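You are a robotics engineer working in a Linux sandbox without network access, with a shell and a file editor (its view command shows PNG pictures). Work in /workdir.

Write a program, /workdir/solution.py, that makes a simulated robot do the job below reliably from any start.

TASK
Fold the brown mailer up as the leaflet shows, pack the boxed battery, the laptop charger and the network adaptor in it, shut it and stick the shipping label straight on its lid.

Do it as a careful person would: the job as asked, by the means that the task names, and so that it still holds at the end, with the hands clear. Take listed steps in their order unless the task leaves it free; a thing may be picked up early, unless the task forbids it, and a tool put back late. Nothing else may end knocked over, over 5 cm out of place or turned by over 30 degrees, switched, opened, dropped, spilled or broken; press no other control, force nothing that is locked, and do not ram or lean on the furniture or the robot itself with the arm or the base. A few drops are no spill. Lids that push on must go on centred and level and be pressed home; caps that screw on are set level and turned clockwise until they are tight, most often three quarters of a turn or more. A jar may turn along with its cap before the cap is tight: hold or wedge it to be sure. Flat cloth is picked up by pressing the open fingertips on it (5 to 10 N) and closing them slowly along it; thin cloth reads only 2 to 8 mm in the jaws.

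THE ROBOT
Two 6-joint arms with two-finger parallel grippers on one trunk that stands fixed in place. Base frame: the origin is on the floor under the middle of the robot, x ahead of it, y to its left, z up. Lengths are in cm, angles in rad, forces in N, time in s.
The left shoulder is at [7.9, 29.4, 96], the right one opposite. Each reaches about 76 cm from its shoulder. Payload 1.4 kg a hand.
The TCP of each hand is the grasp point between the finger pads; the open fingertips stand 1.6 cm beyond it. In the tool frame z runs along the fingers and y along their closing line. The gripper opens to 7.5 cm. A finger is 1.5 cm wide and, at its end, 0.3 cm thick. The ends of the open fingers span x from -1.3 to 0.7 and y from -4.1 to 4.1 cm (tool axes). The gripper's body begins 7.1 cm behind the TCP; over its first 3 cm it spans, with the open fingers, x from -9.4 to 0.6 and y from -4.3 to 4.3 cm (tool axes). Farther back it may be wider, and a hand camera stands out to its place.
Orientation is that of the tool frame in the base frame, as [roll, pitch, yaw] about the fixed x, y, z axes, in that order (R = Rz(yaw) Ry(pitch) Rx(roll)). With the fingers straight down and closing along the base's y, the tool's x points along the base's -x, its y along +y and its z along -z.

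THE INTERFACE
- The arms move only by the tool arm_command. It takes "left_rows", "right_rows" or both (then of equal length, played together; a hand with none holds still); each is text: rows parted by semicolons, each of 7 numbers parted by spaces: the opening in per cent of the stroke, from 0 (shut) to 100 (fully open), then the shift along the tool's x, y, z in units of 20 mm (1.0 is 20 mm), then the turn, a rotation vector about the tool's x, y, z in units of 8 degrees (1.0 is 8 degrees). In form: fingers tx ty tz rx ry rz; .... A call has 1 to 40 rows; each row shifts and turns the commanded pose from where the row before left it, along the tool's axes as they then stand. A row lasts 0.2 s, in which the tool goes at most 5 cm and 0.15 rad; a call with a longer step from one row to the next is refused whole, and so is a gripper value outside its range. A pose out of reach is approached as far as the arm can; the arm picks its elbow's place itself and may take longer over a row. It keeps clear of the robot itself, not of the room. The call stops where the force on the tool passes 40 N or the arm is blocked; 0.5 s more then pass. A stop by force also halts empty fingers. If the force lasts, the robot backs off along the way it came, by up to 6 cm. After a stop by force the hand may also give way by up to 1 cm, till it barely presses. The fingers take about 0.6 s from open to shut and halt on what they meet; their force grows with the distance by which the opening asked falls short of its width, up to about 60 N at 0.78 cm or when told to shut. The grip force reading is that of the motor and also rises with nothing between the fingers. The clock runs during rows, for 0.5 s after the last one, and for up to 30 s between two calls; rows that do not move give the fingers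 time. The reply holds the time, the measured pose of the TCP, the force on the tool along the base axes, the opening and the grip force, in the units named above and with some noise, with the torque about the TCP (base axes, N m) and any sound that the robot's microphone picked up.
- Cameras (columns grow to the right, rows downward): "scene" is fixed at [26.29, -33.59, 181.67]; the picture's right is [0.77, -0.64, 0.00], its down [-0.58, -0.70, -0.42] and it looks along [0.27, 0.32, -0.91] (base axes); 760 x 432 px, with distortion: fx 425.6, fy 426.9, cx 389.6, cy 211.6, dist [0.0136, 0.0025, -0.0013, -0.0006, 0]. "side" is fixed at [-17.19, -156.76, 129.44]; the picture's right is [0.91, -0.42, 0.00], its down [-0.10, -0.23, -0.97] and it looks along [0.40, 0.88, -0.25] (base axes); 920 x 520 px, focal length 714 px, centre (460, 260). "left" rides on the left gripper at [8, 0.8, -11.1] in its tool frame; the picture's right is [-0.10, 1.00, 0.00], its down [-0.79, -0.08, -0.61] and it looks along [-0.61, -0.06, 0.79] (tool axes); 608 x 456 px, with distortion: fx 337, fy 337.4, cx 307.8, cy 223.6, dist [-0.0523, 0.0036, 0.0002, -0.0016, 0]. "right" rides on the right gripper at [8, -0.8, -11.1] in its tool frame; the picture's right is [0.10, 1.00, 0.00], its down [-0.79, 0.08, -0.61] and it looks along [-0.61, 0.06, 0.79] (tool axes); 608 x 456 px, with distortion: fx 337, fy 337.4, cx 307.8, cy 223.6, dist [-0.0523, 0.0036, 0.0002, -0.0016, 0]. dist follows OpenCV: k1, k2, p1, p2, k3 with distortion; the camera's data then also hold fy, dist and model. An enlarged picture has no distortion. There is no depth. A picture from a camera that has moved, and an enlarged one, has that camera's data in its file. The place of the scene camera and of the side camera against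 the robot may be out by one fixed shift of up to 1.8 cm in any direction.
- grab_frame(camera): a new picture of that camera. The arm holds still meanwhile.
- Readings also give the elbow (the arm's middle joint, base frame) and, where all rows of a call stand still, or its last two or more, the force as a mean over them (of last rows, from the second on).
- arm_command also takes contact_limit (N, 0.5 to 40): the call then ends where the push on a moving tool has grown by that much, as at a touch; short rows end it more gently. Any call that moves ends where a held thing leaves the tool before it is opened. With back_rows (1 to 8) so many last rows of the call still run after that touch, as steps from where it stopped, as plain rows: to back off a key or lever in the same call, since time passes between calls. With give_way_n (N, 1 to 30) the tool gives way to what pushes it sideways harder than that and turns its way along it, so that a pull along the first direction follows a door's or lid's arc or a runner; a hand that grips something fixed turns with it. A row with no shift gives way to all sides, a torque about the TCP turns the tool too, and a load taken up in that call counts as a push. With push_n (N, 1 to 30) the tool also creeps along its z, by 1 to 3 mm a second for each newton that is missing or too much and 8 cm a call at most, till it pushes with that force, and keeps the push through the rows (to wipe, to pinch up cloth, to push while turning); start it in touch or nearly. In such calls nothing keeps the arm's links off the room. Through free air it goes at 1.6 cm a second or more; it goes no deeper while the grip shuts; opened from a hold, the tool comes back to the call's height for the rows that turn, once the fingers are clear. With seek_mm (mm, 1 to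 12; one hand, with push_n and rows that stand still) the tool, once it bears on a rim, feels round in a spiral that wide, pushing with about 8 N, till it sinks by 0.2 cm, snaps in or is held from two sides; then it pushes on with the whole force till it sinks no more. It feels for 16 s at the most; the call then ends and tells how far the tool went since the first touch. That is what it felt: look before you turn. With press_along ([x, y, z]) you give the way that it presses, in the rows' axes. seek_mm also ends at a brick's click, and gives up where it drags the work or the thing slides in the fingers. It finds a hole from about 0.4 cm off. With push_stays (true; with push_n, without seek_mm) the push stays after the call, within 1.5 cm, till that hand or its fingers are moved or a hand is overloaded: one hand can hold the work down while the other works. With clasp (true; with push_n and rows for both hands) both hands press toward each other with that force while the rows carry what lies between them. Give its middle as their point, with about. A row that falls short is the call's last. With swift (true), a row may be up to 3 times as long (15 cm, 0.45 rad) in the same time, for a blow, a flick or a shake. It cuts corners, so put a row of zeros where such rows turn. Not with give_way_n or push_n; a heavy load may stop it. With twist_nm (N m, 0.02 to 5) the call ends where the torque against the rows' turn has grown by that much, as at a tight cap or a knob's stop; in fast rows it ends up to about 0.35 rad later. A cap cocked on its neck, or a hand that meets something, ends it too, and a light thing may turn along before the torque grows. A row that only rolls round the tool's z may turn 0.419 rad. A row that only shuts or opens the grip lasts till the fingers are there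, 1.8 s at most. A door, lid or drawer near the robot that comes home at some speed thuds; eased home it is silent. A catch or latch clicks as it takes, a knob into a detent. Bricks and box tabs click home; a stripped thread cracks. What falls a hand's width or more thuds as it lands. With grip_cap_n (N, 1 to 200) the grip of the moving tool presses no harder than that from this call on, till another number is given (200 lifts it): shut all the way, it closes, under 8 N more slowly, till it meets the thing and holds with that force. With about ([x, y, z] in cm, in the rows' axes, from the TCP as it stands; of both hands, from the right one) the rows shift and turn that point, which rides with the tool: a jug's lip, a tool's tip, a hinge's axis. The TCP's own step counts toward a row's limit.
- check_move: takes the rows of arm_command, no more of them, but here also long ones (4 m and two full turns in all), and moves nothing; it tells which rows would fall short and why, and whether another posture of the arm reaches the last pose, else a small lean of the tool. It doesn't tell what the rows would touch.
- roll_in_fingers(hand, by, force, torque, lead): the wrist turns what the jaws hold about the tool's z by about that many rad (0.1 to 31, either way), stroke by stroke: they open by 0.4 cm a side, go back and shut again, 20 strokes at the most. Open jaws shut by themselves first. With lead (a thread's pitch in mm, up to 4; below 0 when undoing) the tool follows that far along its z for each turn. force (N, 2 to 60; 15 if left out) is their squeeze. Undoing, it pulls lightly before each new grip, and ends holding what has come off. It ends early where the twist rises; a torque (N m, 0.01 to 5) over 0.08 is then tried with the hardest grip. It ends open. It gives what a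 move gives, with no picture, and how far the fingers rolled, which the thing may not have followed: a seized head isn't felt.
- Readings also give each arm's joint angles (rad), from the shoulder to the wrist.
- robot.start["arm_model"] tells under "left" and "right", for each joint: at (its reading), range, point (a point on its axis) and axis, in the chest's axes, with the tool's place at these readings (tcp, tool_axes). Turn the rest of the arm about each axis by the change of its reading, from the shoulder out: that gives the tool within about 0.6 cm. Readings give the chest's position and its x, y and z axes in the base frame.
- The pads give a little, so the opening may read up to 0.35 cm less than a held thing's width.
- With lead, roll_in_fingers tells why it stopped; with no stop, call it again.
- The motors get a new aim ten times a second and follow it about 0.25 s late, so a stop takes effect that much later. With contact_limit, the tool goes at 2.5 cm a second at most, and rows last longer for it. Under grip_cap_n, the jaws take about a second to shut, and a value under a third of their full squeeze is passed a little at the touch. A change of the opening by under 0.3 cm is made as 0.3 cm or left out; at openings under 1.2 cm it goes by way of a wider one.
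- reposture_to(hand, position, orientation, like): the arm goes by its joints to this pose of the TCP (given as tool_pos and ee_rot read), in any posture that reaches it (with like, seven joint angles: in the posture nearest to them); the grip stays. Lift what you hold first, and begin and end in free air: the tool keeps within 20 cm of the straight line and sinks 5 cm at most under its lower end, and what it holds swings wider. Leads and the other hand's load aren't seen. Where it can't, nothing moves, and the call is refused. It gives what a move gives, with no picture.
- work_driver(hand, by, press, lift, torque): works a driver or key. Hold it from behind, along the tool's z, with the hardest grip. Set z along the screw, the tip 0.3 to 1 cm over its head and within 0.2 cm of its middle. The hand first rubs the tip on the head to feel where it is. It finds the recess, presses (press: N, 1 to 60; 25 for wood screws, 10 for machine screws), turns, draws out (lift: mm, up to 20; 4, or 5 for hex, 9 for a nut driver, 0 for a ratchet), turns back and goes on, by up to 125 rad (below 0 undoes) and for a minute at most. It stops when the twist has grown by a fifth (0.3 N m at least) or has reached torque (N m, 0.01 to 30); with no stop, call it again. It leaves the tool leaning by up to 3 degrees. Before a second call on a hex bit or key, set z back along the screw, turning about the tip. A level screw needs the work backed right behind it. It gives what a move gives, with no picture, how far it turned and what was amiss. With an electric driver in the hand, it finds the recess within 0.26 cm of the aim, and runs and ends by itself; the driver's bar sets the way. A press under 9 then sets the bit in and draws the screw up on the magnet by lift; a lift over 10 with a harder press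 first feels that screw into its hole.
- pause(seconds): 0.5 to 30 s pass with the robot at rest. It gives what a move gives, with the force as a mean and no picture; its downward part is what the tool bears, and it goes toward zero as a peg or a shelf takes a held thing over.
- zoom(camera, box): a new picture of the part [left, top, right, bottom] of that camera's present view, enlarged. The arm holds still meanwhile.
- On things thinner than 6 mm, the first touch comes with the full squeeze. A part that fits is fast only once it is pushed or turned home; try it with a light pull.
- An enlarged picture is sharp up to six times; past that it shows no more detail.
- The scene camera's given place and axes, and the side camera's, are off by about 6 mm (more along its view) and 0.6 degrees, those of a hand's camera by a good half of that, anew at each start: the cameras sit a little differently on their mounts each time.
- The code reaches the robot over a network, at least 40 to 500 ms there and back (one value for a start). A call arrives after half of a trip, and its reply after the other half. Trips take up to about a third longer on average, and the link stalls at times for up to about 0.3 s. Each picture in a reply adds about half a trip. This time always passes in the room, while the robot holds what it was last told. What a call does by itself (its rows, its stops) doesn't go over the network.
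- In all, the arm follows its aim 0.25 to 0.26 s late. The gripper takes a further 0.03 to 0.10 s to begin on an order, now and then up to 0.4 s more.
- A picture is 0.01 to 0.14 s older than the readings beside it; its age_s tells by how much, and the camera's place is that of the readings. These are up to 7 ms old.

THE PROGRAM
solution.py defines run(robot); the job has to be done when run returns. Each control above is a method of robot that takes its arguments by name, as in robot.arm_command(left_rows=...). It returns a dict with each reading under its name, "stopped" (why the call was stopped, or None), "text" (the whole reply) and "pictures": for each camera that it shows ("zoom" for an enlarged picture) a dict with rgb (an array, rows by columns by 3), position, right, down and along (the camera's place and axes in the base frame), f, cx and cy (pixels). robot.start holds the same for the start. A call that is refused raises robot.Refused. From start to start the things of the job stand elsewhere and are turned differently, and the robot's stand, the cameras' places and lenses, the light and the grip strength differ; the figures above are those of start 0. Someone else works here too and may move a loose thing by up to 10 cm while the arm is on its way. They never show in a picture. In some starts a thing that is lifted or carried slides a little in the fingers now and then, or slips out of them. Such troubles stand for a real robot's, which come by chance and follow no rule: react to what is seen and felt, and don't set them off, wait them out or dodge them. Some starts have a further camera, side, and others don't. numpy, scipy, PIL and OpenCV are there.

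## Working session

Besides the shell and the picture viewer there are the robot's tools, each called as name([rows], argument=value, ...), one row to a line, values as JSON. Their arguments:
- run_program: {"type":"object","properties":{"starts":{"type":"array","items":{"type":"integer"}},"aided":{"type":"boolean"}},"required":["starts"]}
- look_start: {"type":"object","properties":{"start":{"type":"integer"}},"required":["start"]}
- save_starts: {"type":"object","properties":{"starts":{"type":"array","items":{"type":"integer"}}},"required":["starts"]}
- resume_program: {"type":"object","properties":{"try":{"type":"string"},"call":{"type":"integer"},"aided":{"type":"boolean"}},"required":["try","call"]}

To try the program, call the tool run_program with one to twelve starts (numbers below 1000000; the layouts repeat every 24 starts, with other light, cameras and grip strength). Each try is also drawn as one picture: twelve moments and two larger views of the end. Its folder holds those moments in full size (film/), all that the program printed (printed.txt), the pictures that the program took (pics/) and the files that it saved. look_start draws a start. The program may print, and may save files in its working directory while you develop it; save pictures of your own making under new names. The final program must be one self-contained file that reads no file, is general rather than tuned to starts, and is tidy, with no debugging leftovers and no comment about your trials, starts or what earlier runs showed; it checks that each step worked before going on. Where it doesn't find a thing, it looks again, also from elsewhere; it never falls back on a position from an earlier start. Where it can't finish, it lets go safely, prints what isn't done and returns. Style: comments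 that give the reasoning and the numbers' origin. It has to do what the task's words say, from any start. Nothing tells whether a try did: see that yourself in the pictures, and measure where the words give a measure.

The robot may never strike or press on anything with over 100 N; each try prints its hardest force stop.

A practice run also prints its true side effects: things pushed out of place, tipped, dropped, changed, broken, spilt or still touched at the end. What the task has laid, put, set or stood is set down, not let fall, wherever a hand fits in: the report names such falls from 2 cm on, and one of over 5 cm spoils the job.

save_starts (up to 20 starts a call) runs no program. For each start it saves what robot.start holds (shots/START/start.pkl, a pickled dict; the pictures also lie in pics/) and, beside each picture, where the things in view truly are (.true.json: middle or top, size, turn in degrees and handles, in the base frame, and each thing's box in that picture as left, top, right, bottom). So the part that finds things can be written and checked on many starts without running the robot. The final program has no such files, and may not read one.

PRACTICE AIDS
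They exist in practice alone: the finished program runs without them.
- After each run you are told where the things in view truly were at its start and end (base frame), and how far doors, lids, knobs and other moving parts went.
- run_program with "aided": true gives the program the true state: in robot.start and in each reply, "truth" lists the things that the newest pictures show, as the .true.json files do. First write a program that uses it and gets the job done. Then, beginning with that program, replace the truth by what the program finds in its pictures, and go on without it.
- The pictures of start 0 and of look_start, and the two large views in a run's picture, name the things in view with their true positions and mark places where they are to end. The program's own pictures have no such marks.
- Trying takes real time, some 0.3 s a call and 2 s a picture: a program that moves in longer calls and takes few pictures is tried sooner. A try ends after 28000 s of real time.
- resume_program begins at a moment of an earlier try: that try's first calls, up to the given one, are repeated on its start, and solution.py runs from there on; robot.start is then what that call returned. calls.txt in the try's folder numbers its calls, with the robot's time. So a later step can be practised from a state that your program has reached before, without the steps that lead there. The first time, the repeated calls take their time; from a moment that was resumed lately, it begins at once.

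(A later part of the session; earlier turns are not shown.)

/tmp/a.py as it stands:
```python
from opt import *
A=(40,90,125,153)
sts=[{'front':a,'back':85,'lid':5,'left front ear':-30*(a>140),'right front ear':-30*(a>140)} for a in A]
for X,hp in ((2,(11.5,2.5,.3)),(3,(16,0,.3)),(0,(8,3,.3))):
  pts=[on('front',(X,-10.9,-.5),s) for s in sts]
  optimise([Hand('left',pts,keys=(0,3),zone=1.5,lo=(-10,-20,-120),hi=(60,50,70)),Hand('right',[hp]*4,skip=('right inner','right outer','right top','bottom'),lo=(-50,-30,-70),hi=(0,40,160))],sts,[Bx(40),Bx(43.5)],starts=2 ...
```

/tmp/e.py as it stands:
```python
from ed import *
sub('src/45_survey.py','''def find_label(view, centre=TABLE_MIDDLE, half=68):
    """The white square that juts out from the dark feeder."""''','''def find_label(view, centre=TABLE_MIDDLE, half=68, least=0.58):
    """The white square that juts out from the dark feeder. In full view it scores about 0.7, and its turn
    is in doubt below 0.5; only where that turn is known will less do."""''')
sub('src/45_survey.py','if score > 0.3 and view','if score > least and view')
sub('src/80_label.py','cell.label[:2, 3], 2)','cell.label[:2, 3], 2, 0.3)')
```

```bash
cd /workdir; for s in 9 10; do echo "== $s"; cut -c1-190 runs/140_start$s/log.txt | head -70; done
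```

```text
== 9
  edge 24.3 b -0.2 -0.2 0.6; a -0.0 0.1 -0.8; c 0.7 0.1 3.3; -0.6 0.3 1.0
== ready n61 t111 p22 cpu7 44.5 6.6 -110 
   place 44.5 6.6 -110 -> 42.0 0.0 -89 3.0
   aside adaptor 48.5 -25.4 16
   pick adaptor 1 est 0.0 -0.1 0.2 true -0.8 0.0 -0.3
    grip adaptor r [28.4 15.1  0.5] lag [-0.1  0.3  0.2] F [-0.  1. -1.] w2.56
   place 44.5 6.6 -110 -> 42.0 0.0 -89 3.0
   slide 10 10 4.9
    down l [12.9 12.8  0.1] lag [-0.  -0.3 -0. ] F [ 0.  0. -5.] w0.00
    down r [12.8 12.6 -0.1] lag [ 0.1 -0.1  0.2] F [-0. -0. -5.] w0.00
    slid l [12.9 12.3 -0.1] lag [0.  0.3 0.2] F [-1. -4. -4.] w0.00
    slid r [14.1 12.9  0. ] lag [-1.2 -0.4  0.1] F [ 1.  3. -4.] w0.00
  see 92 moved -3.3 -1.6 -5.4 
    edge l [ 4.1 -9.9  0.4] lag [-0.1 -0.6  0. ] F [-0.  5. -1.] w3.44
    a21 l [ 2.8 -4.6  7.8] lag [ 1.1 -4.7 -1.4] F [ 0. -1.  1.] w3.40
   slip
    edge l [ 2.8 -6.7  1.9] lag [ 1.2 -3.8 -1.5] F [-0.  1. -1.] w3.40
   slip
    edge l [ 2.9 -6.9  1.5] lag [ 1.1 -3.6 -1.1] F [ 0. -0.  1.] w3.40
   slip
    edge l [ 4.2 -9.9  0.4] lag [-0.2 -0.6  0. ] F [-0.  5. -1.] w3.44
    a21 l [ 2.3 -2.4  8.8] lag [ 1.7 -6.9 -2.4] F [ 0. -0.  1.] w3.40
   slip
    edge l [ 3.1 -7.1  1.6] lag [ 0.9 -3.4 -1.1] F [-0.  1.  0.] w3.40
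   slip
   again raise the front wall the front edge slips off the finger
  see 133 T-1 f-5/-0 b-2 l0
  see 142 T-0 f-10/-0 b-2 l1
   aside battery 53.5 42.0 58
   pick battery 1 est -0.2 0.1 -0.3 true -0.3 -0.1 -0.7
    grip battery l [39.9  9.2  0.5] lag [0.1 0.2 0.2] F [ 0.  0. -0.] w5.58
    edge l [ 4.3 -9.9  0.4] lag [-0.3 -0.6  0. ] F [-1.  5. -1.] w3.31
    a21 l [ 2.2 -4.4  7.8] lag [ 1.8 -4.9 -1.5] F [ 1. -0.  2.] w3.28
   slip
    edge l [ 2.7 -6.7  1.8] lag [ 1.2 -3.8 -1.4] F [ 0.  0. -0.] w3.28
   slip
    edge l [ 2.7 -6.8  1.7] lag [ 1.3 -3.6 -1.2] F [0. 1. 0.] w3.28
   slip
    edge l [ 3.1 -7.3  1.4] lag [ 0.9 -3.1 -1. ] F [-0.  1.  0.] w3.28
   slip
    edge l [ 2.6 -6.8  1.8] lag [ 1.3 -3.7 -1.3] F [ 0.  1. -0.] w3.28
   slip
   again raise the front wall the front edge slips off the finger
  see 198 T-0 f-10/-0 b-3 l2
  see 207 T-0 f-10/-0 b-3 l3
    edge l [ 2.7 -6.5  1.9] lag [ 1.3 -4.  -1.4] F [ 0.  0. -0.] w3.40
   slip
    edge l [ 2.7 -6.6  1.9] lag [ 1.3 -3.9 -1.5] F [ 0.  1. -1.] w3.40
   slip
    edge l [ 2.7 -6.8  1.7] lag [ 1.3 -3.7 -1.3] F [ 0.  1. -0.] w3.40
   slip
    edge l [ 2.7 -6.8  1.7] lag [ 1.2 -3.7 -1.3] F [0. 0. 0.] w3.40
   slip
    edge l [ 2.7 -6.7  1.7] lag [ 1.3 -3.8 -1.3] F [0. 0. 1.] w3.40
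   slip
   again raise the front wall the front edge slips off the finger
  see 246 T0 f-11/-0 b-3 l3
  see 255 T-0 f-10/-0 b-3 l3
    edge l [ 2.6 -6.9  1.7] lag [ 1.4 -3.6 -1.3] F [ 0.  1. -1.] w3.40
   slip
    edge l [ 2.7 -6.7  1.7] lag [ 1.3 -3.8 -1.3] F [0. 0. 1.] w3.40
   slip
    edge l [ 4.  -9.9  0.4] lag [-0.  -0.6  0. ] F [-0.  5. -1.] w3.44
    a21 l [ 2.  -1.7  8.8] lag [ 1.9 -7.6 -2.4] F [ 0. -1.  3.] w3.40
   slip
    edge l [ 3.8 -9.7  0.6] lag [ 0.2 -0.8 -0.2] F [-0.  6. -2.] w3.44
    a21 l [ 2.2 -2.2  8.5] lag [ 1.8 -7.1 -2.1] F [ 0. -1.  3.] w3.40
   slip
    edge l [ 2.8 -6.6  1.8] lag [ 1.2 -3.9 -1.4] F [-0.  0. -0.] w3.40
   slip
== 10
  edge 26.3 b 0.3 0.3 -1.2; a -0.5 -0.1 -0.6; c -0.1 0.9 -0.3; 0.2 -0.3 -0.6
== ready n60 t134 p21 cpu6 39.3 -4.4 -88 
   place 39.3 -4.4 -88 -> 42.0 0.0 -82 2.9
   aside charger 63.6 18.9 3
   pick charger 1 est -0.0 0.1 0.1 true -1.1 0.2 0.9
    grip charger l [23.3 25.9  0.6] lag [-0.1  0.   0.1] F [-0.  0. -0.] w4.38
   place 39.3 -4.4 -88 -> 42.0 0.0 -82 2.9
   slide 7 7 4.2
    down l [12.9 12.7  0. ] lag [-0.  -0.1  0.1] F [-0.  0. -6.] w0.00
    down r [12.8 12.6 -0.1] lag [ 0.1 -0.   0.2] F [-0.  0. -5.] w0.00
    slid l [13.  13.2 -0. ] lag [-0.1 -0.6  0.1] F [ 4.  1. -4.] w0.00
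    slid r [12.3 13.   0.1] lag [ 0.6 -0.4 -0. ] F [-2.  2. -3.] w0.00
  see 91 
    edge r [ 2.8 -6.3  2.1] lag [ 1.1 -4.2 -1.7] F [-0.  1. -1.] w3.39
   slip
    edge r [ 4.  -9.9  0.5] lag [-0.1 -0.5 -0.1] F [-0.  6. -2.] w3.46
    a21 r [ 2.5 -2.8  8.4] lag [ 1.4 -6.5 -2.1] F [0. 1. 1.] w3.39
   slip
    edge r [ 2.7 -6.3  2.2] lag [ 1.2 -4.2 -1.7] F [ 0.  1. -1.] w3.39
   slip
    edge r [ 3.  -6.5  1.6] lag [ 1.  -4.  -1.2] F [ 0. -0.  2.] w3.39
   slip
    edge r [ 2.8 -6.4  1.9] lag [ 1.1 -4.1 -1.4] F [ 0. -0.  1.] w3.39
   slip
   again raise the front wall the front edge slips off the finger
  see 131 T0 f-4 b1 l-1
  see 140 T-0 f-3 b2 l-3
    edge r [ 2.7 -6.3  2.2] lag [ 1.3 -4.1 -1.8] F [ 0.  1. -1.] w3.39
   slip
    edge r [  4.1 -10.2   0.5] lag [-0.1 -0.2 -0.1] F [-0.  6. -3.] w3.46
    a21 r [ 2.6 -2.9  8. ] lag [ 1.4 -6.4 -1.6] F [0. 0. 4.] w3.39
   slip
    edge r [  3.8 -10.1   0.5] lag [ 0.1 -0.4 -0.1] F [ 0.  6. -2.] w3.46
    a21 r [ 2.1 -1.7  9.1] lag [ 1.9 -7.6 -2.8] F [ 1. -0.  1.] w3.39
   slip
    edge r [ 3.9 -9.8  0.6] lag [ 0.  -0.6 -0.1] F [-0.  5. -1.] w3.43
    a21 r [ 3.  -4.6  7.4] lag [ 1.  -4.7 -1.1] F [0. 4. 2.] w3.39
   slip
    edge r [ 2.7 -6.6  2. ] lag [ 1.2 -3.9 -1.6] F [ 0.  1. -1.] w3.39
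   slip
   again raise the front wall the front edge slips off the finger
  see 178 T-1 f-7/-1 b-3 l2
  see 183 T-1 f-7/-1 b-3 l2
    edge r [ 2.8 -6.3  2.2] lag [ 1.1 -4.2 -1.8] F [ 0.  1. -1.] w3.39
   slip
    edge r [ 2.8 -6.6  2. ] lag [ 1.1 -3.9 -1.6] F [ 0.  1. -1.] w3.39
   slip
    edge r [ 2.8 -6.3  2.2] lag [ 1.1 -4.2 -1.8] F [ 0.  1. -1.] w3.39
   slip
    edge r [ 2.9 -7.   1.8] lag [ 1.  -3.5 -1.4] F [ 0.  2. -1.] w3.39
   slip
    edge r [ 2.8 -6.3  2. ] lag [ 1.1 -4.1 -1.6] F [ 0.  0. -0.] w3.39
   slip
   again raise the front wall the front edge slips off the finger
  see 218 T-1 f-7/-1 b-3 l2
  see 223 T-1 f-7/-1 b-3 l2
    edge r [ 2.7 -6.1  2.2] lag [ 1.3 -4.3 -1.8] F [ 0.  0. -1.] w3.39
   slip
    edge r [ 2.8 -6.1  2.2] lag [ 1.2 -4.4 -1.8] F [ 0.  1. -1.] w3.39
   slip
    edge r [ 2.8 -6.2  2.2] lag [ 1.2 -4.3 -1.7] F [ 0.  1. -1.] w3.39
   slip
    edge r [ 2.5 -6.2  2.1] lag [ 1.5 -4.3 -1.7] F [0. 0. 0.] w3.39
   slip
    edge r [ 2.5 -6.1  2.2] lag [ 1.4 -4.3 -1.8] F [ 0.  1. -1.] w3.39
   slip
   again raise the front wall the front edge slips off the finger
  see 258 T-1 f-7/-0 b-3 l2
  see 263 T-1 f-7/-0 b-3 l2
FAIL walls Trouble('could not raise the front wall')
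```

```bash
cd /workdir; for s in 2 14 16; do echo "== $s"; grep -A22 -m1 "edge [lr] " runs/140_start$s/log.txt | cut -c1-130; done; for r in runs/13[15]_start*; do echo $r $(grep -c slip $r/log.txt) $(grep -c "a45" $r/log.txt) $(grep -m1 -o "edge [lr]" $r/log.txt); done
```

```text
== 2
    edge l [  4.2 -10.2   0.2] lag [-0.3 -0.3  0.3] F [-0.  5.  1.] w3.30
    a21 l [ 4.3 -8.9  6.2] lag [-0.4 -0.4  0.2] F [-1.  6.  1.] w3.30
    a45 l [ 4.4 -5.1 11.9] lag [-0.4 -0.4  0.2] F [-1.  5. -2.] w3.29
    tipped l [ 5.  -4.4 12.3] lag [0.  0.2 0.3] F [1. 0. 3.] w0.00
    under l [  4.9 -11.2   0.1] lag [0.1 0.6 0.5] F [0. 0. 2.] w0.00
    apex l [ 4.9 -5.6  5.7] lag [0.1 0.2 0.1] F [ 0.  5. -1.] w0.00
  see 186 f44 b20 l0
    apex r [ 4.3 -2.2  4.1] lag [-1.3  2.1  0.2] F [ -3.  -6. -13.] w0.00
  see 202 b83 l6 fl1 lbe-19/-13 rbe-11
    apex r [-3.8 -0.6  3.8] lag [-0.2  0.2  0.4] F [  0.   8. -10.] w0.00
  see 217 f82
== walls n220 t449 p55 cpu23 40.5 5.3 -90 
   aside battery 58.4 34.5 58
   pick battery 1 est -0.1 0.1 0.1 true -0.1 -0.3 -0.7
    grip battery l [29.5 17.7  0.6] lag [0.2 0.  0.1] F [ 0. -0.  0.] w5.59
    apex l [ 7.6 -3.1  2. ] lag [0.4 0.6 0.2] F [ 1. -2.  1.] w0.00
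  see 253 lfe85
  see 266 f82
    apex l [8.1 2.6 2.5] lag [ 0.  -0.1 -0.2] F [-2.  2. -1.] w0.00
  see 284 lbe81
  see 297 b86 l1
    apex r [7.8 2.6 3. ] lag [ 0.2 -0.1 -0.7] F [-2.  3. -1.] w0.00
  see 315 rbe95
== 14
    edge r [  3.9 -10.5   0.4] lag [ 0.  0. -0.] F [ 0.  7. -3.] w3.45
    a21 r [ 3.  -5.7  7.2] lag [ 0.9 -3.6 -0.9] F [0. 1. 1.] w3.40
   slip
    edge r [  4.  -10.4   0.3] lag [-0.  -0.   0.1] F [ 0.  7. -2.] w3.45
    a21 r [ 2.3 -2.6  8.3] lag [ 1.7 -6.7 -1.9] F [ 0. -1.  2.] w3.40
   slip
    edge r [  4.  -10.1   0.5] lag [-0.  -0.4 -0. ] F [-0.  6. -2.] w3.44
    a21 r [ 2.2 -2.   8.4] lag [ 1.7 -7.3 -2.1] F [ 0. -1.  3.] w3.40
   slip
    edge r [ 3.8 -9.9  0.4] lag [ 0.2 -0.6  0.1] F [ 0.  5. -0.] w3.44
    a21 r [ 4.  -8.4  5.9] lag [-0.  -0.9  0.4] F [-0.  8.  2.] w3.48
    a45 r [ 3.1 -0.5 12.1] lag [ 0.8 -4.9 -0. ] F [ 0. -0.  0.] w3.40
   slip
    edge r [ 2.9 -6.9  1.6] lag [ 1.  -3.6 -1.1] F [0. 0. 0.] w3.40
   slip
   again raise the front wall the front edge slips off the finger
  see 128 moved 0.3 0.4 3.9 tilt 3 T0 f12/3 b2 l-3
  see 137 tilt 3 T3 f5 b5/-0 l-4
   aside adaptor 36.9 -32.7 89
   pick adaptor 1 est 0.0 0.0 0.0 true -3.8 -7.8 1.9
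    grip adaptor r [29.8 -7.   0.5] lag [-0.   0.1  0.2] F [-0. -0.  1.] w0.00
   again the adaptor is not between the fingers
  see 162 tilt 3 
== 16
    edge l [  4.  -10.    0.4] lag [-0.1 -0.5  0. ] F [-0.  6. -2.] w3.43
    a21 l [ 3.2 -5.8  7.2] lag [ 0.7 -3.6 -0.8] F [0. 2. 1.] w3.39
   slip
    edge l [ 4.1 -9.9  0.4] lag [-0.2 -0.5  0.1] F [-0.  6. -2.] w3.43
    a21 l [ 3.5 -5.5  7.1] lag [ 0.5 -3.8 -0.8] F [-1.  5. -0.] w3.39
   slip
    edge l [ 4.1 -9.8  0.4] lag [-0.1 -0.7 -0. ] F [-0.  6. -2.] w3.43
    a21 l [ 4.2 -8.2  5.8] lag [-0.3 -1.1  0.6] F [-1.  9.  1.] w3.47
    a45 l [ 3.2 -0.4 11.9] lag [ 0.7 -5.   0.2] F [ 0. -0.  0.] w3.39
   slip
    edge l [ 3.9 -9.5  0.4] lag [ 0. -1.  0.] F [-0.  5. -1.] w3.43
    a21 l [ 3.9 -8.2  5.8] lag [ 0.1 -1.1  0.5] F [-0.  8.  2.] w3.47
    a45 l [ 3.2 -0.4 11.9] lag [ 0.8 -5.   0.2] F [ 0. -0.  0.] w3.39
   slip
    edge l [ 3.7 -9.4  0.6] lag [ 0.3 -1.1 -0.1] F [ 0.  5. -1.] w3.43
    a21 l [ 3.7 -8.1  5.9] lag [ 0.3 -1.2  0.5] F [0. 9. 1.] w3.47
    a45 l [ 2.9 -0.8 11.8] lag [ 1.  -4.7  0.3] F [1. 1. 0.] w3.39
   slip
   again raise the front wall the front edge slips off the finger
  see 154 tilt 4 T-5/4 f24/4 b-7/-0 l2
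  see 163 tilt 4 T-5/4 f24/4 b-6/-0 l2
    tipped l [ 4.9 -2.1 13.8] lag [0.1 0.2 0.2] F [0. 2. 1.] w0.00
    under l [  5.1 -10.9   1.2] lag [-0.1  0.4  0.3] F [0. 1. 0.] w0.00
runs/131_start1 2 1 edge r
runs/131_start11 3 2 edge r
runs/131_start6 0 1 edge r
runs/131_start7 0 1 edge l
runs/131_start8 2 5 edge r
runs/135_start10 3 0 edge l
runs/135_start12 1 1 edge r
runs/135_start13 18 1 edge r
runs/135_start14 1 1 edge l
runs/135_start15 0 0
runs/135_start16 17 3 edge r
runs/135_start17 0 0
runs/135_start18 2 2 edge r
runs/135_start19 2 1 edge r
runs/135_start2 1 1 edge r
runs/135_start8 5 0 edge r
runs/135_start9 19 1 edge r
```

```bash
cd /workdir; cat src/50_hand.py; cat src/30_motion.py
```

```text
# ---------------------------------------------------------------------------
# Working at the mailer. It is symmetric, so every move is written for the
# right hand in the mailer's frame and is mirrored for the left one. The leans
# come from a search for the most room between hand, panels and joint limits.
# ---------------------------------------------------------------------------
MIRROR, FLIP = np.diag([-1.0, 1, 1, 1]), np.diag([1.0, -1, 1, 1])
X, Y = np.eye(3)[:2]
UPRIGHT = {"front": 89, "back": 89}


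def axes(tx, ty, az):
    """A lean: the fingers point down, swung tx degrees toward +X and ty toward +Y;
    the camera stands toward the front (az = 0), the right (90) or the left (-90)."""
    return rot([rad(ty), -rad(tx), 0]) @ frame(-UP, [math.sin(rad(az)), -math.cos(rad(az)), 0])


def tool(point, lean, tip=TIP):
    """The tool's pose that brings a point of it, by default the fingertips, to a point."""
    R = axes(*lean) if np.ndim(lean) == 1 else lean
    return pose(R, point - R @ tip)


def one_finger(point, lean, opening, toward):
    """The same for the pad of the finger that stands toward a direction."""
    return tool(point, lean, TIP + Y * opening * STROKE / 2 * np.sign(tool(point, lean)[:3, 1] @ toward))


def on_panel(name, point, angles):
    return apply(panel_frames(angles)[name], point)


def mirror(side, T):
    return T if side == "right" else MIRROR @ T @ FLIP


class Hand:
    def __init__(self, cell, side):
        self.cell, self.arms, self.side = cell, cell.arms, side

    @property
    def other(self):
        return Hand(self.cell, OTHER[self.side])

    @property
    def aim(self):
        return mirror(self.side, inv(self.cell.B) @ self.arms.aim[self.side])

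    @property
    def at(self):
        return mirror(self.side, inv(self.cell.B) @ self.arms.at(self.side))

    def lag(self, tip=TIP):
        return apply(self.aim, tip) - apply(self.at, tip)

    def own(self, part):
        return self.side + " " + part

    def placed(self, waypoint):
        if not isinstance(waypoint, tuple):
            return self.cell.B @ mirror(self.side, waypoint)
        T, push, *opening = waypoint
        if push is not None:
            push = np.reshape(push, (-1, 3))
            push = push * (1 if self.side == "right" else np.array([[-1, 1, 1], [1, -1, -1]])[:len(push)])
            push = (push @ self.cell.B[:3, :3].T).ravel()
        return (self.placed(T), push, *opening)

    def move(self, waypoints, speed=15, opening=None, **options):
        self.arms.move(self.side, [self.placed(w) for w in waypoints], speed, opening, **options)

    def go(self, T, opening, **options):
        if solve_arm(self.side, self.placed(T))[1] < 0:
            self.cell.needs.append((self.side, T))  # the next try begins by making room for it
        self.cell.go(self.side, self.placed(T), opening, **options)

    def set_opening(self, opening, rows=3, **options):
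        self.arms.set_opening(self.side, opening, rows, **options)

    def draw_off(self, step, speed=12):
        """Take the push off, then step away."""
        self.move([self.aim, shifted(self.aim, step)], speed)

    def leave(self, step):
        self.draw_off(step)
        self.cell.go_home(self.side)

    def press(self, T, force, opening=0, above=UP * 4):
        """Hold the card down on the table with the fingertips."""
        if self.arms.push[self.side].any():
            if np.linalg.norm(self.aim - T) < 3:
                return
            self.draw_off(UP * 4)
        self.go(shifted(T, above), opening, margin=1.5)
        self.move([shifted(T, UP * 1.2), T, (T, -force * UP)], 6)


class Fold:
    """Turning a crease with fingertips that bear on one point of a panel beyond it. The moment (N cm) is what
    the crease resists with at a right angle. Card springs back to about 0.57 of the angle it was bent to."""

    def __init__(self, crease, panel, point, leans, moment, rest=(), tip=TIP):
        self.crease, self.panel, self.point, self.leans, self.tip = crease, panel, point, leans, tip
        self.rest = dict(rest)
        _, pivot, axis, _ = PANELS[crease]
        self.force = moment / abs(np.cross([*axis, 0], np.subtract(point, [*pivot, 0]))[2])

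    def frame(self, angle):
        return panel_frames({**self.rest, self.crease: angle})[self.panel]

    def pose(self, angle):
        point = apply(self.frame(angle), self.point)
        point[2] = max(point[2], 0.25)
        return tool(point, between(angle, list(self.leans), list(self.leans.values())), self.tip)

    def at(self, angle, effort):
        return self.pose(angle), self.frame(angle)[:3, 2] * self.force * effort

    def sweep(self, *marks):
        """Waypoints every 6 degrees through marks of (angle, share of the moment)."""
        return [self.at(*mark) for a, b in zip(marks, marks[1:])
                for mark in np.linspace(a, b, int(abs(b[0] - a[0]) / 6) + 2)]

    def lead(self, hand, first, last, efforts, most=14):
        """A sweep in stages, each of which adds to the push what the hand lagged behind in the one before."""
        extra = np.zeros(3)

        def pushed(angle):
            T, push = self.at(angle, np.interp(angle, *efforts))
            push = push + self.frame(angle)[:3, :3] @ extra
            return T, push * min(1, most / np.linalg.norm(push))

        stages = np.linspace(first, last, math.ceil(abs(last - first) / 15) + 1)
        for a, b in zip(stages, stages[1:]):
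            for attempt in range(3):
                hand.move([pushed(c) for c in (np.linspace(a, b, 4)[1:] if attempt == 0 else [b])], 8)
                lag = hand.lag(self.tip) @ self.frame(b)[:3, :3]
                extra += 2 * (lag - np.clip(lag, -0.15, 0.15))
                if np.linalg.norm(lag) < 0.6:
                    break


def until(cell, what, done, attempt, look, tries=3):
    """Do a step, look at what came of it, and do it again if need be."""
    for count in range(tries):
        try:
            if count and cell.needs:
                make_room(cell, cell.needs)
            attempt(count)
        except Trouble as trouble:
            note("again", what, trouble)
            cell.back_off()
            inspect(cell, ["front", "back", "lid"])
        look()
        if done():
            return
    raise Trouble("could not " + what)


def fold_until(cell, what, least, others, attempt):
    """The same for a step that has to leave some creases at no less than some angles, and may move others."""
    until(cell, what, lambda: all(cell.angles[name] >= angle for name, angle in least.items()), attempt,
          lambda: inspect(cell, [*least, *others]), 4)


# ---------------------------------------------------------------------------
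# Moving the arms. Their joints are springs, so a push is made by commanding
# each joint past its place by the torque wanted over its stiffness.
# ---------------------------------------------------------------------------
STIFFNESS = np.array([80.0, 80.0, 80.0, 10.0, 10.0, 10.0])  # N m/rad, from the tool's give against the table
TIP = np.array([0.0, 0.0, 1.6])
STROKE = 0.075  # cm of opening for one per cent
NO_PUSH = np.zeros(6)
LEVERS = np.array([45.0, 45.0, 35.0, 22.0, 18.0, 12.0])  # about how many cm the hand goes for a radian of each joint


def jacobian(side, q):
    """Metres that the fingertips move, and hundredths of a radian that they turn, for a radian of each joint."""
    frames = chain(side, q)
    tip = apply(frames[-1], TIP)
    axes = np.array([F[:3, :3] @ axis for F, axis in zip(frames, JOINT_AXES)])
    return np.hstack([np.cross(axes, [tip - F[:3, 3] for F in frames[:6]]), axes]).T / 100


def wrench(T, force, point):
    """A force at a point of the tool, as a force at the fingertips and a moment (N cm)."""
    return np.concatenate([force, np.cross(T[:3, :3] @ (point - TIP), force)])


class Calibration:
    """How an arm truly stands: zero errors of its joints, a small tilt and shift of its foot,
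    and the seat of its camera. The spreads follow the errors that the robot's description names."""
    SPREAD = np.array([rad(2)] * 6 + [rad(0.7)] * 2 + [0.7] * 3 + [rad(0.25)] * 3 + [0.2] * 3)

    def __init__(self, side, x=np.zeros(17)):
        self.side, self.x, self.offsets = side, x, x[:6]
        self.foot = shifted(about(SHOULDER[side], [x[6], x[7], 0]), x[8:11])
        self.seat = pose(rot(x[11:14]), x[14:17])

    def true_pose(self, reading):
        return self.foot @ chain(self.side, solve_arm(self.side, reading)[0] + self.offsets)[-1]

    def camera_pose(self, reading, given):
        return self.true_pose(reading) @ inv(reading) @ given @ self.seat

    def solve(self, T):
        """Joint angles for a true pose, and the room that is left there and at the command for it."""
        q, room = solve_arm(self.side, T)
        return q, min(room, solve_arm(self.side, inv(self.foot) @ T)[1])

    def command(self, T, push):
        q = solve_arm(self.side, inv(self.foot) @ T)[0] - self.offsets
        if push.any():
            q = q + jacobian(self.side, q).T @ push / STIFFNESS
        return chain(self.side, np.clip(q, JOINT_LOW + 0.02, JOINT_HIGH - 0.02))[-1]


class Halted(Trouble):
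    """The robot ended a move early."""


class Arms:
    """A waypoint is a true tool pose, or a tuple of that, a push (N; None for none) and perhaps an opening (%)."""

    def __init__(self, robot):
        self.robot, self.reply, self.clicked = robot, robot.start, False
        self.astray = set()  # arms whose commanded pose is no longer known exactly
        self.cal = {s: Calibration(s) for s in SIDES}
        self.cmd = {s: self.reading(s) for s in SIDES}
        self.aim = dict(self.cmd)
        self.push = {s: NO_PUSH for s in SIDES}
        self.opening = {s: min(self.width(s) / STROKE, 100) for s in SIDES}

    def reading(self, side):
        R = Rotation.from_euler("xyz", self.reply[side + "_ee_rot"]).as_matrix()
        return pose(R, self.reply[side + "_tool_pos"])

    def at(self, side):
        return self.cal[side].true_pose(self.reading(side))

    def lag(self, side, tip=TIP):
        """From where a point of the tool is to where it should be."""
        return apply(self.aim[side], tip) - apply(self.at(side), tip)

    def width(self, side):
        return self.reply[side + "_gripper_width"]

    def calibrate(self, side, cal):
        self.cal[side] = cal
        self.aim[side] = cal.true_pose(self.cmd[side])

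    def note(self, reply):
        self.reply = reply
        self.clicked |= bool(re.search("heard.*click", reply["text"]))

    def wait(self, seconds):
        self.note(self.robot.pause(seconds=seconds))

    def anchor(self, side):
        """Rows are steps from the last command, which is unknown after a stop; this names an absolute pose again."""
        T = self.cmd[side] = self.reading(side)
        self.astray.discard(side)
        try:
            self.note(self.robot.reposture_to(hand=side, position=T[:3, 3].tolist(),
                                              orientation=Rotation.from_matrix(T[:3, :3]).as_euler("xyz").tolist()))
        except self.robot.Refused:
            pass

    def relax(self, side):
        self.anchor(side)
        self.aim[side], self.push[side] = self.cal[side].true_pose(self.cmd[side]), NO_PUSH

    def steps(self, side, waypoints, speed, opening=None):
        """Waypoints cut up into (pose, push, opening) for each row of 0.2 s."""
        out, A, F = [], self.aim[side], self.push[side]
        g = self.opening[side] if opening is None else opening
        for waypoint in waypoints:
            B, G, h = (*waypoint, g)[:3] if isinstance(waypoint, tuple) else (waypoint, None, g)
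            G = NO_PUSH if G is None else np.concatenate([G, np.zeros(6 - len(G))])
            n = math.ceil(max(np.linalg.norm(B[:3, 3] - A[:3, 3]) / (speed * 0.2), np.linalg.norm((G - F)[:3]) / 2.5,
                              np.linalg.norm(rotvec(A[:3, :3].T @ B[:3, :3])) / min(0.13, 0.03 + speed * 0.01),
                              abs(h - g) / 12, 1) - 1e-6)
            out += [(blend(A, B, t), F + (G - F) * t, g + (h - g) * t) for t in np.arange(1, n + 1) / n]
            A, F, g = B, G, h
        return out

    def send(self, todo, options):
        """One call with as many of the steps as fit; gives the number of the step that each row belongs to."""
        rows, owners = {s: [] for s in todo[0]}, []
        for side in self.astray.intersection(rows):
            self.anchor(side)
        for k, step in enumerate(todo):
            goals = {s: self.cal[s].command(T, push) for s, (T, push, _) in step.items()}
            # The interface takes 40 rows of up to 5 cm and 0.15 rad.
            n = math.ceil(max(max(np.linalg.norm(D[:3, 3]) / 4.5, np.linalg.norm(rotvec(D[:3, :3])) / 0.14, 1)
                              for D in (inv(self.cmd[s]) @ goal for s, goal in goals.items())))
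            if owners and len(owners) + n > 40:
                break
            for s, goal in goals.items():
                for left in range(n, 0, -1):
                    D = inv(self.cmd[s]) @ blend(self.cmd[s], goal, 1 / left)
                    row = [np.clip(step[s][2], 0, 100), *(D[:3, 3] / 2.0), *(rotvec(D[:3, :3]) / rad(8))]
                    rows[s].append(" ".join("%.5f" % v for v in row))
                    self.cmd[s] = self.cmd[s] @ D
                self.cmd[s] = goal
                self.aim[s], self.push[s], self.opening[s] = step[s]
            owners += [k] * n
        self.note(self.robot.arm_command(**{s + "_rows": ";".join(r) for s, r in rows.items()}, **options))
        return owners

    def play(self, plans, carrying=False, **options):
        todo = [{s: plan[min(k, len(plan) - 1)] for s, plan in plans.items()}
                for k in range(max(map(len, plans.values())))]
        while todo:
            owners = self.send(todo, options)
            # The robot trims rows that come near its own body. A little of that does no harm to the soft arm's work.
            trimmed = [float(cm) for cm in re.findall(r"short by ([\d.]+) cm", self.reply["text"])]
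            self.astray.update(plans if trimmed else ())
            stopped = self.reply["stopped"] or ("a row fell short" if max(trimmed, default=0) > 1.5 else None)
            if not stopped:
                todo = todo[owners[-1] + 1:]
            elif "left the tool" in stopped and not carrying:
                # The robot takes a panel that springs off a finger for a lost load. Both arms then stand
                # where they stopped, so the idle one has to take up its push again.
                row = re.search(r"row (\d+)", stopped)
                done = owners[min(int(row.group(1)), len(owners)) - 1 if row else -1]
                idle = {s: (self.aim[s], self.push[s], self.opening[s]) for s in SIDES}
                todo = [{**idle, **step} for step in todo[done:]]
                self.cmd = {s: self.reading(s) for s in SIDES}
            else:
                for s in SIDES:
                    self.relax(s)
                raise Halted(stopped)

    def move(self, side, waypoints, speed=15, opening=None, **options):
        self.play({side: self.steps(side, waypoints, speed, opening)}, **options)

    def move_both(self, waypoints_of, speed=15, opening=None):
        self.play({s: self.steps(s, waypoints_of(s), speed, opening) for s in SIDES})

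    def set_opening(self, side, opening, rows=3, **options):
        self.move(side, [(self.aim[side], self.push[side])] * rows, opening=opening, **options)

    def settle(self, side, **options):
        """Take out the arm's sag and the lag from its friction; gives the push that does it."""
        for _ in range(2):
            lag = self.lag(side)
            if np.linalg.norm(lag) > 0.15:
                self.move(side, [(self.aim[side], self.push[side][:3] + lag * (2, 2, 3.5))] * 2, **options)
        return self.push[side][:3]

    def balls(self, side):
        """Where the arm is now."""
        return arm_balls(side, solve_arm(side, self.at(side))[0], hand_balls(side, self.width(side) / STROKE))
```

```bash
cd /workdir; cat src/20_mailer.py | head -60; cat dev/x.sh exp/r.py
```

```text
# ---------------------------------------------------------------------------
# The mailer. Its own frame lies on the table under the middle of its bottom
# panel: X along its length, Y from the front wall to the lid, Z up. Outlines
# are those of the flat die-cut blank, measured in enlarged pictures.
# ---------------------------------------------------------------------------
TABLE_Z = 74.0
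BOARD = 0.3


def mirrored(points):
    return [(-x, y) for x, y in points[::-1]]


def both_halves(points):
    return points + mirrored(points)


def die_line():
    """name -> (parent, point on the crease, its axis, outline); a positive turn folds a panel up.
    The bottom counts as hinged to the table, since it tips up about the back crease when the lid weighs it down."""
    panels = {
        "bottom": (None, (0, 4.9), (-1, 0), both_halves([(10.32, -4.9), (10.32, 4.9)])),
        "front": ("bottom", (0, -4.9), (-1, 0), both_halves([(9.98, -12.12), (9.98, -4.9)])),
        "back": ("bottom", (0, 4.9), (1, 0), both_halves([(9.98, 4.9), (9.98, 12.2)])),
        "lid": ("back", (0, 12.2), (1, 0), both_halves([(9.22, 12.2), (9.22, 21.68)])),
        "flap": ("lid", (0, 21.68), (1, 0), both_halves(
            [(8.68, 21.68), (8.68, 26.15), (8.52, 26.98), (8.05, 27.67), (7.33, 28.14), (6.5, 28.3)])),
    }
    ear = [(9.98, 5.23), (13.94, 5.23), (14.35, 5.64), (14.35, 10.36), (11.87, 11.83), (9.98, 11.98)]
    ends = {
        "front ear": ("front", 9.98, [(x, -y) for x, y in ear[::-1]]),
        "back ear": ("back", 9.98, ear),
        "outer": ("bottom", 10.32, [(10.32, -4.9), (10.8, -5.02), (17.62, -5.02), (17.62, 5.02),
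                                    (10.8, 5.02), (10.32, 4.9)]),
        "top": ("outer", 17.62, [(17.62, -4.62), (18.31, -4.62), (18.31, 4.62), (17.62, 4.62)]),
        "inner": ("top", 18.31, [(18.31, -4.62), (25.22, -4.32), (25.22, 4.32), (18.31, 4.62)]),
        "wing": ("lid", 9.22, [(9.22, 12.46), (10.24, 12.56), (11.28, 12.93), (12.34, 13.47), (13.4, 14.27),
                               (14.42, 15.23), (15.48, 16.48), (15.48, 18.77), (9.22, 21.0)]),
    }
    for name, (parent, x, outline) in ends.items():
        for side, s in (("left", -1), ("right", 1)):
            up = parent if parent in panels else side + " " + parent
            panels[side + " " + name] = (up, (s * x, 0), (0, -s), outline if s > 0 else mirrored(outline))
    return panels


PANELS = die_line()
CREASES = list(PANELS)
SLABS = {name: Slab(panel[3], BOARD) for name, panel in PANELS.items()}


def panel_frames(angles):
    """Where each panel's flat coordinates lie in the mailer's frame, for crease angles in degrees."""
    frames = {None: pose(p=(0, 0, BOARD / 2))}
    for name in CREASES:
        parent, point, axis, _ = PANELS[name]
        frames[name] = frames[parent] @ about(np.array([*point, 0.0]), np.array([*axis, 0.0]) * rad(angles.get(name, 0)))
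    del frames[None]
#!/bin/bash
cd /workdir; python3 - <<P
open('/tmp/l4.py','w').write('open_text=%r\n'%open('/tmp/trial.py').read())
P
e=$1; shift; python3 build.py exp/dbg.py exp/trk.py exp/a.py exp/$e.py /tmp/l4.py "$@"
def d_x(c): exec(open_text,globals(),dict(c=c))
STEPS_DEV=[('ready',d_ready),('walls',fold_walls),('ears',fold_in_ears),('ends',fold_ends),('pack',d_pack),('close',close_up),('label',d_label)]
def run(robot):
    done=next(iter(RESUME)).split(':')[1]
    steps_run(robot,[(done,None),('x',d_x)])
```

```bash
cd /workdir; cat exp/a.py exp/dbg.py; cat build.py; cat src/25_body.py
```

```text
def d_ready(c):
    get_ready(c)
    if TR:
        DEV['G']=c.B@inv(true_box())
        log('  edge %.1f'%c.table[0],*['%s %s;'%(n[0],perr(T,true_pose_of(n),180)) for n,T in c.items.items()],perr(c.label,true_pose_of('label')))
def d_pack(c):
    pack_all(c)
    if TR: log('  packed',*map(item_in_box,ITEM_SIZES))
def d_label(c):
    try: stick_label(c)
    finally:
        t=TR.get('shipping label')
        if t: log('  label',apply(inv(true_box())@DEV['G'],t['centre']),'%.1f'%(t['yaw']-TR['brown mailer']['yaw']),t['tilt'],np.array(t['foot_top_z'])-74)
def run(robot):
    steps_run(robot,[('ready',d_ready),('walls',fold_walls),('ears',fold_in_ears),('ends',fold_ends),('pack',d_pack),('close',close_up),('label',d_label)],dict(peek=0))
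import pickle,base64,builtins,time,traceback,zlib
np.set_printoptions(precision=1,suppress=True,linewidth=220)
def log(*a):
    with open('log.txt','a') as f: builtins.print(*a,file=f)
def print(*a): builtins.print(*a); log('PRINT',*a)
RESUME={}
TR={}; TRN={}
NAMES={'battery':'boxed battery','charger':'laptop charger','adaptor':'network adaptor','label':'shipping label'}
LONG={n:{'front':'front wall','back':'back wall','flap':'tuck flap'}.get(n,n.replace('outer','outer wall').replace('inner','inner wall').replace(' top',' wall top').replace('wing','lid wing')) for n in CREASES}
class Counting:
    def __init__(s,robot): s._r=robot; s.n=0; s.start=robot.start; s.Refused=robot.Refused; s.pics=0; s.note(robot.start)
    def note(s,r):
        for t in r.get('truth',()):
            n=t['name'].replace('brown mailer ',''); TR[n]=t; TRN[n]=s.n
    def __getattr__(s,name):
        f=getattr(s._r,name)
        def g(**k):
            r=f(**k); s.n+=1; s.note(r); s.pics+=name in('zoom','grab_frame'); s.last=r
            m=re.search('heard[^\n]*',r['text'])
            if m: log('   ',s.n,m.group(0)[:40])
            if r.get('stopped') and 'left the tool' not in r['stopped']: log('   STOP',s.n,r['stopped'][:110])
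            m=re.search('[^\n]*short[^\n]*',r['text'])
            if m: log('   SHORT',s.n,m.group(0)[:160])
            return r
        return g
DEV={'G':np.eye(4)}
def true_pose_of(n,z=74.):
    t=TR[NAMES.get(n,n)]; return DEV['G']@flat_pose(*t['centre'][:2],rad(t['yaw']),z)
def true_box(): return true_pose_of('brown mailer')
def true_angles():
    A={n:TR[LONG[n]]['now'] for n in CREASES if LONG[n] in TR}; Bt=inv(DEV['G'])@true_box()
    for w,sg in (('front',-1),('back',1)):
        best=TRN.get(LONG[w],-1)
        for sd,k in (('left',-1),('right',1)):
            n='%s %s ear'%(sd,w)
            if TRN.get(n,-1)>best and TRN[n]==TRN['brown mailer']:
                best=TRN[n]; a=np.array(TR[n]['axis'])@Bt[:3,:3]*(-k)*sg; A[w]=math.degrees(math.atan2(a[2],a[1]*sg))
        if w=='back' and TRN.get('lid',-1)>best and TRN['lid']==TRN['brown mailer']:
            p=apply(inv(Bt),TR['lid']['pivot']); A[w]=math.degrees(math.atan2(p[2]-.15,p[1]-4.9))
    return A
def perr(T,U,m=360):
    d=inv(U)@T; return '%.1f %.1f %.1f'%(d[0,3],d[1,3],(math.degrees(yaw_of(d))+m/2)%m-m/2)
def pp(T): return '%.1f %.1f %.0f'%(T[0,3],T[1,3],math.degrees(yaw_of(T)))
def short(n): return 'T' if n=='bottom' else ''.join(w[0] for w in n.split())+('l' if n=='flap' else '')
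def angs(A): return ' '.join('%s%.0f'%(short(n),v) for n,v in A.items() if abs(v)>2)
def felt(arms,side):
    q=solve_arm(side,arms.reading(side))[0]; tq=(solve_arm(side,arms.cmd[side])[0]-q)*STIFFNESS; w=1/np.array([.3,.3,.3,.07,.07,.07])
    return np.linalg.lstsq(jacobian(side,q)[:3].T*w[:,None],tq*w,rcond=None)[0]
def say(hand,tag='',tip=TIP):
    c,side=hand.cell,hand.side; a=c.arms; Rb=c.B[:3,:3]*((1,1,1) if side=='right' else (-1,1,1)); A=true_angles() if TR else {}
    if TR and DEV.get('peek',0): c.robot.grab_frame(camera='scene'); A=true_angles()
    log('   ',tag,side[0],apply(hand.at,tip),'lag',hand.lag(tip),'F',(felt(a,side)@Rb).round(),'w%.2f'%a.width(side),*(['|',perr(true_box(),c.B),TR['brown mailer']['tilt'] or '',angs(A)] if TR and DEV.get('peek',0) else []))
def note(*a): log('  ',*a)
def signature(r): return (round(r['clock'],1),)+tuple(np.round(r['left_tool_pos'],1))
def save_state(c,done):
    d={k:v for k,v in c.__dict__.items() if k not in('robot','arms','overhead','rng')}; a={k:v for k,v in c.arms.__dict__.items() if k not in('robot','reply')}
    a['cal']={s:k.x for s,k in a['cal'].items()}; d['leaflet']=[(s.outline,T) for s,T in c.leaflet]
    o={k:getattr(c.overhead,k) for k in('T','f','c','size')}
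    pickle.dump(dict(cell=d,arms=a,over=o,done=done,n=c.robot.n,TR=TR,TRN=TRN,DEV=DEV,pos=c.arms.reply['left_tool_pos']+c.arms.reply['right_tool_pos']),open('state_%s.pkl'%done,'wb'))
def steps_run(robot,steps,dev={}):
    robot=Counting(robot); first=0; names=[n for n,_ in steps]
    pos=np.array(robot.start.get('left_tool_pos',[0]*3)+robot.start.get('right_tool_pos',[0]*3))
    sts=[pickle.loads(zlib.decompress(base64.b64decode(b))) for b in RESUME.values()] if robot.start.get('clock',1)>0.5 else []
    if sts:
        st=min(sts,key=lambda s:np.abs(pos-s['pos']).sum()); c=Cell.__new__(Cell); c.__dict__.update(st['cell']); c.robot=robot; [c.__dict__.setdefault(k,v) for k,v in dict(needs=[],packed=[],locked=[],pinched="front",pinching=None,holding=None).items()]; c.rng=np.random.default_rng(0)
        c.leaflet=[(Slab(o,30),T) for o,T in c.leaflet]; c.overhead=View.__new__(View); c.overhead.__dict__.update(st['over'])
        a=c.arms=Arms.__new__(Arms); a.__dict__.update(st['arms']); a.astray=set(); a.robot=robot; a.reply=robot.start; a.cal={s:Calibration(s,x) for s,x in a.cal.items()}
        robot.n=st['n']; TR.update(st['TR']); TRN.update(st['TRN']); DEV.update(st['DEV']); first=names.index(st['done'])+1
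    else: c=Cell(robot)
    DEV['t0']=time.process_time(); DEV.update(dev)
    for n,f in steps[first:]:
        try: f(c)
        except Exception as e:
            log('FAIL',n,repr(e) if isinstance(e,Trouble) else traceback.format_exc()[-700:]); break
        c.arms.wait(.5); save_state(c,n)
        log('==',n,'n%d t%.0f p%d cpu%.0f'%(robot.n,c.arms.reply['clock'],robot.pics,time.process_time()-DEV['t0']),pp(c.B),'')
    return c
def d_cal_old(c):
    look_round(c); e=calibrate(c); log('  cal max',round(max(np.median(x) for x in e),2),len(e))
    if TR:
        DEV['G']=c.B@inv(true_box()); log('  gauge',perr(c.B,inv(DEV['G'])@c.B))
    v=c.look_down(); find_table(c,v); L=find_label(c.look_down(square_round(c.label,14)),c.label[:2,3],5); c.label=c.label if L is None else L
    for n in ITEM_SIZES: locate(c,n)
    if TR: log('  edge %.1f'%c.table[0],*['%s %s;'%(n[0],perr(T,true_pose_of(n),180)) for n,T in c.items.items()],perr(c.label,true_pose_of('label')))
import sys,glob,base64,pickle,zlib,ast,re
txt=''.join(open(p).read() for p in sorted(glob.glob('/workdir/src/*.py')))
open('/workdir/dev/lib.py','w').write(txt)
DEBUG={'say','note','audit','audit_item','audit_label'}
def strip(txt):
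    def dbg(n):
        if isinstance(n,ast.Expr):
            v=n.value.elt if isinstance(n.value,ast.ListComp) else n.value
            return isinstance(v,ast.Call) and isinstance(v.func,ast.Name) and v.func.id in DEBUG
        return isinstance(n,ast.If) and not n.orelse and all(map(dbg,n.body))
    lines=txt.split('\n'); drop=set()
    for n in ast.walk(ast.parse(txt)):
        if dbg(n): drop|=set(range(n.lineno-1,n.end_lineno))
    lines=[l for i,l in enumerate(lines) if i not in drop]
    for n in ast.walk(ast.parse('\n'.join(lines))):
        if isinstance(n,ast.ExceptHandler) and n.name and not any(isinstance(m,ast.Name) and m.id==n.name for m in ast.walk(n)):
            lines[n.lineno-1]=lines[n.lineno-1].replace(' as '+n.name,'')
    return '\n'.join(lines)
if len(sys.argv)==1: txt=strip(txt)
for e in sys.argv[1:]:
    if ':' in e:
        r,s=e.split(':'); r,*k=r.split('.'); d=glob.glob('/workdir/runs/%03d_start%s'%(int(r),k[0] if k else '*'))[0]; b=open(f'{d}/state_{s}.pkl','rb').read()
        txt+='\nRESUME[%r]=%r\n'%(e,base64.b64encode(zlib.compress(b))); print('resume',d.split('/')[-1],'call',pickle.loads(b)['n'])
    else: txt+='\n\n'+open(e).read()
open('/workdir/solution.py','w').write(txt); compile(txt,'s','exec')


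# ---------------------------------------------------------------------------
# The robot's shape as balls (x, y, z, radius), for keeping clear of things
# ---------------------------------------------------------------------------
def ball_row(a, b, radius, gap=None):
    a, b = np.array(a, float), np.array(b, float)
    n = math.ceil(np.linalg.norm(b - a) / (gap or radius)) + 1
    return np.column_stack([np.linspace(a, b, n), np.full(n, radius)])


def finger_balls():
    """One finger with its pad at y = 0: a triangular plate that thickens toward the hand."""
    rows = []
    for z in (1.45, 1.0, 0.5, 0.0, -0.6, -1.2, -2.0, -2.8, -3.6, -4.4, -5.3):
        r = np.interp(z, (-5.7, -1.2, 1.6), (2.5, 0.7, 0.3)) / 2
        back = np.interp(z, (-5.5, -3.9, 1.6), (-9.4, -5.5, -0.5))
        rows.append(ball_row((0.65 - r, r, z), (back + r, r, z), r, max(0.6, 1.5 * r)))
    return np.vstack(rows)


FINGER = finger_balls()
PALM = np.vstack([ball_row((-0.6, y, -7.6), (-8.2, y, -7.6), 1.35, 1.9) for y in (-3.1, -1.0, 1.0, 3.1)]
                 + [ball_row((-4.4, 0, -10.5), (-4.4, 0, -14.5), 3.2, 2.0),
                    ball_row((-8.6, 0, -9.8), (-8.6, 0, -10.2), 1.5),
                    ball_row((-1.0, 0, -11.5), (7.0, 0, -11.5), 0.8, 1.2)])


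def hand_balls(side, opening):
    """In the tool's frame; opening in per cent."""
    one = FINGER + (0, opening * 0.0375, 0, 0)
    camera = [[8.5, 0.8 if side == "left" else -0.8, -11.6, 2.0]]
    return np.vstack([one, one * (1, -1, 1, 1), PALM, camera])


def placed(T, balls):
    return np.column_stack([apply(T, balls[:, :3]), balls[:, 3]])


WRIST = np.vstack([ball_row((0, 0, -1.5), (0, 0, 0), 3.4), ball_row((-3.0, 0, 0), (-7.0, 0, 0), 3.3)])
WRIST_LINK = np.vstack([ball_row((0, -1.5, 0), (0, 1.5, 0), 3.8), ball_row((-2.5, 0, 2.0), (-4.5, 0, 5.0), 3.0)])
FOREARM = ball_row((-6.0, 0, 3.0), (-6.0, 0, 22.0), 3.4)


UPPER_ARM = ball_row((0, 0, 0), (0, 0, 26.4), 5.5)


def arm_balls(side, q, hand):
    """Hand (given in the tool's frame), wrist and forearm in the base frame."""
    frames = chain(side, q)
    wrist = pose(frames[3][:3, :3], frames[4][:3, 3])
    return np.vstack([placed(frames[6], hand), placed(wrist, WRIST),
                      placed(frames[3], WRIST_LINK), placed(frames[2], FOREARM)])


def gap_between(a, b):
    return (cdist(a[:, :3], b[:, :3]) - a[:, 3:] - b[:, 3]).min()


def gap_to_trunk(balls):
    """The slab that carries the arms and the arms' feet, as large as check_move takes them."""
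    x, y, z, r = balls.T
    slab = np.hypot(np.maximum(x - 16, 0), np.maximum(np.maximum(z - 86, 78 - z), 0))
    foot = np.hypot(np.maximum(np.hypot(x - 6, abs(y) - 30) - 13, 0), np.maximum(np.maximum(z - 94, 80 - z), 0))
    return (np.minimum(slab, foot) - r).min()
```

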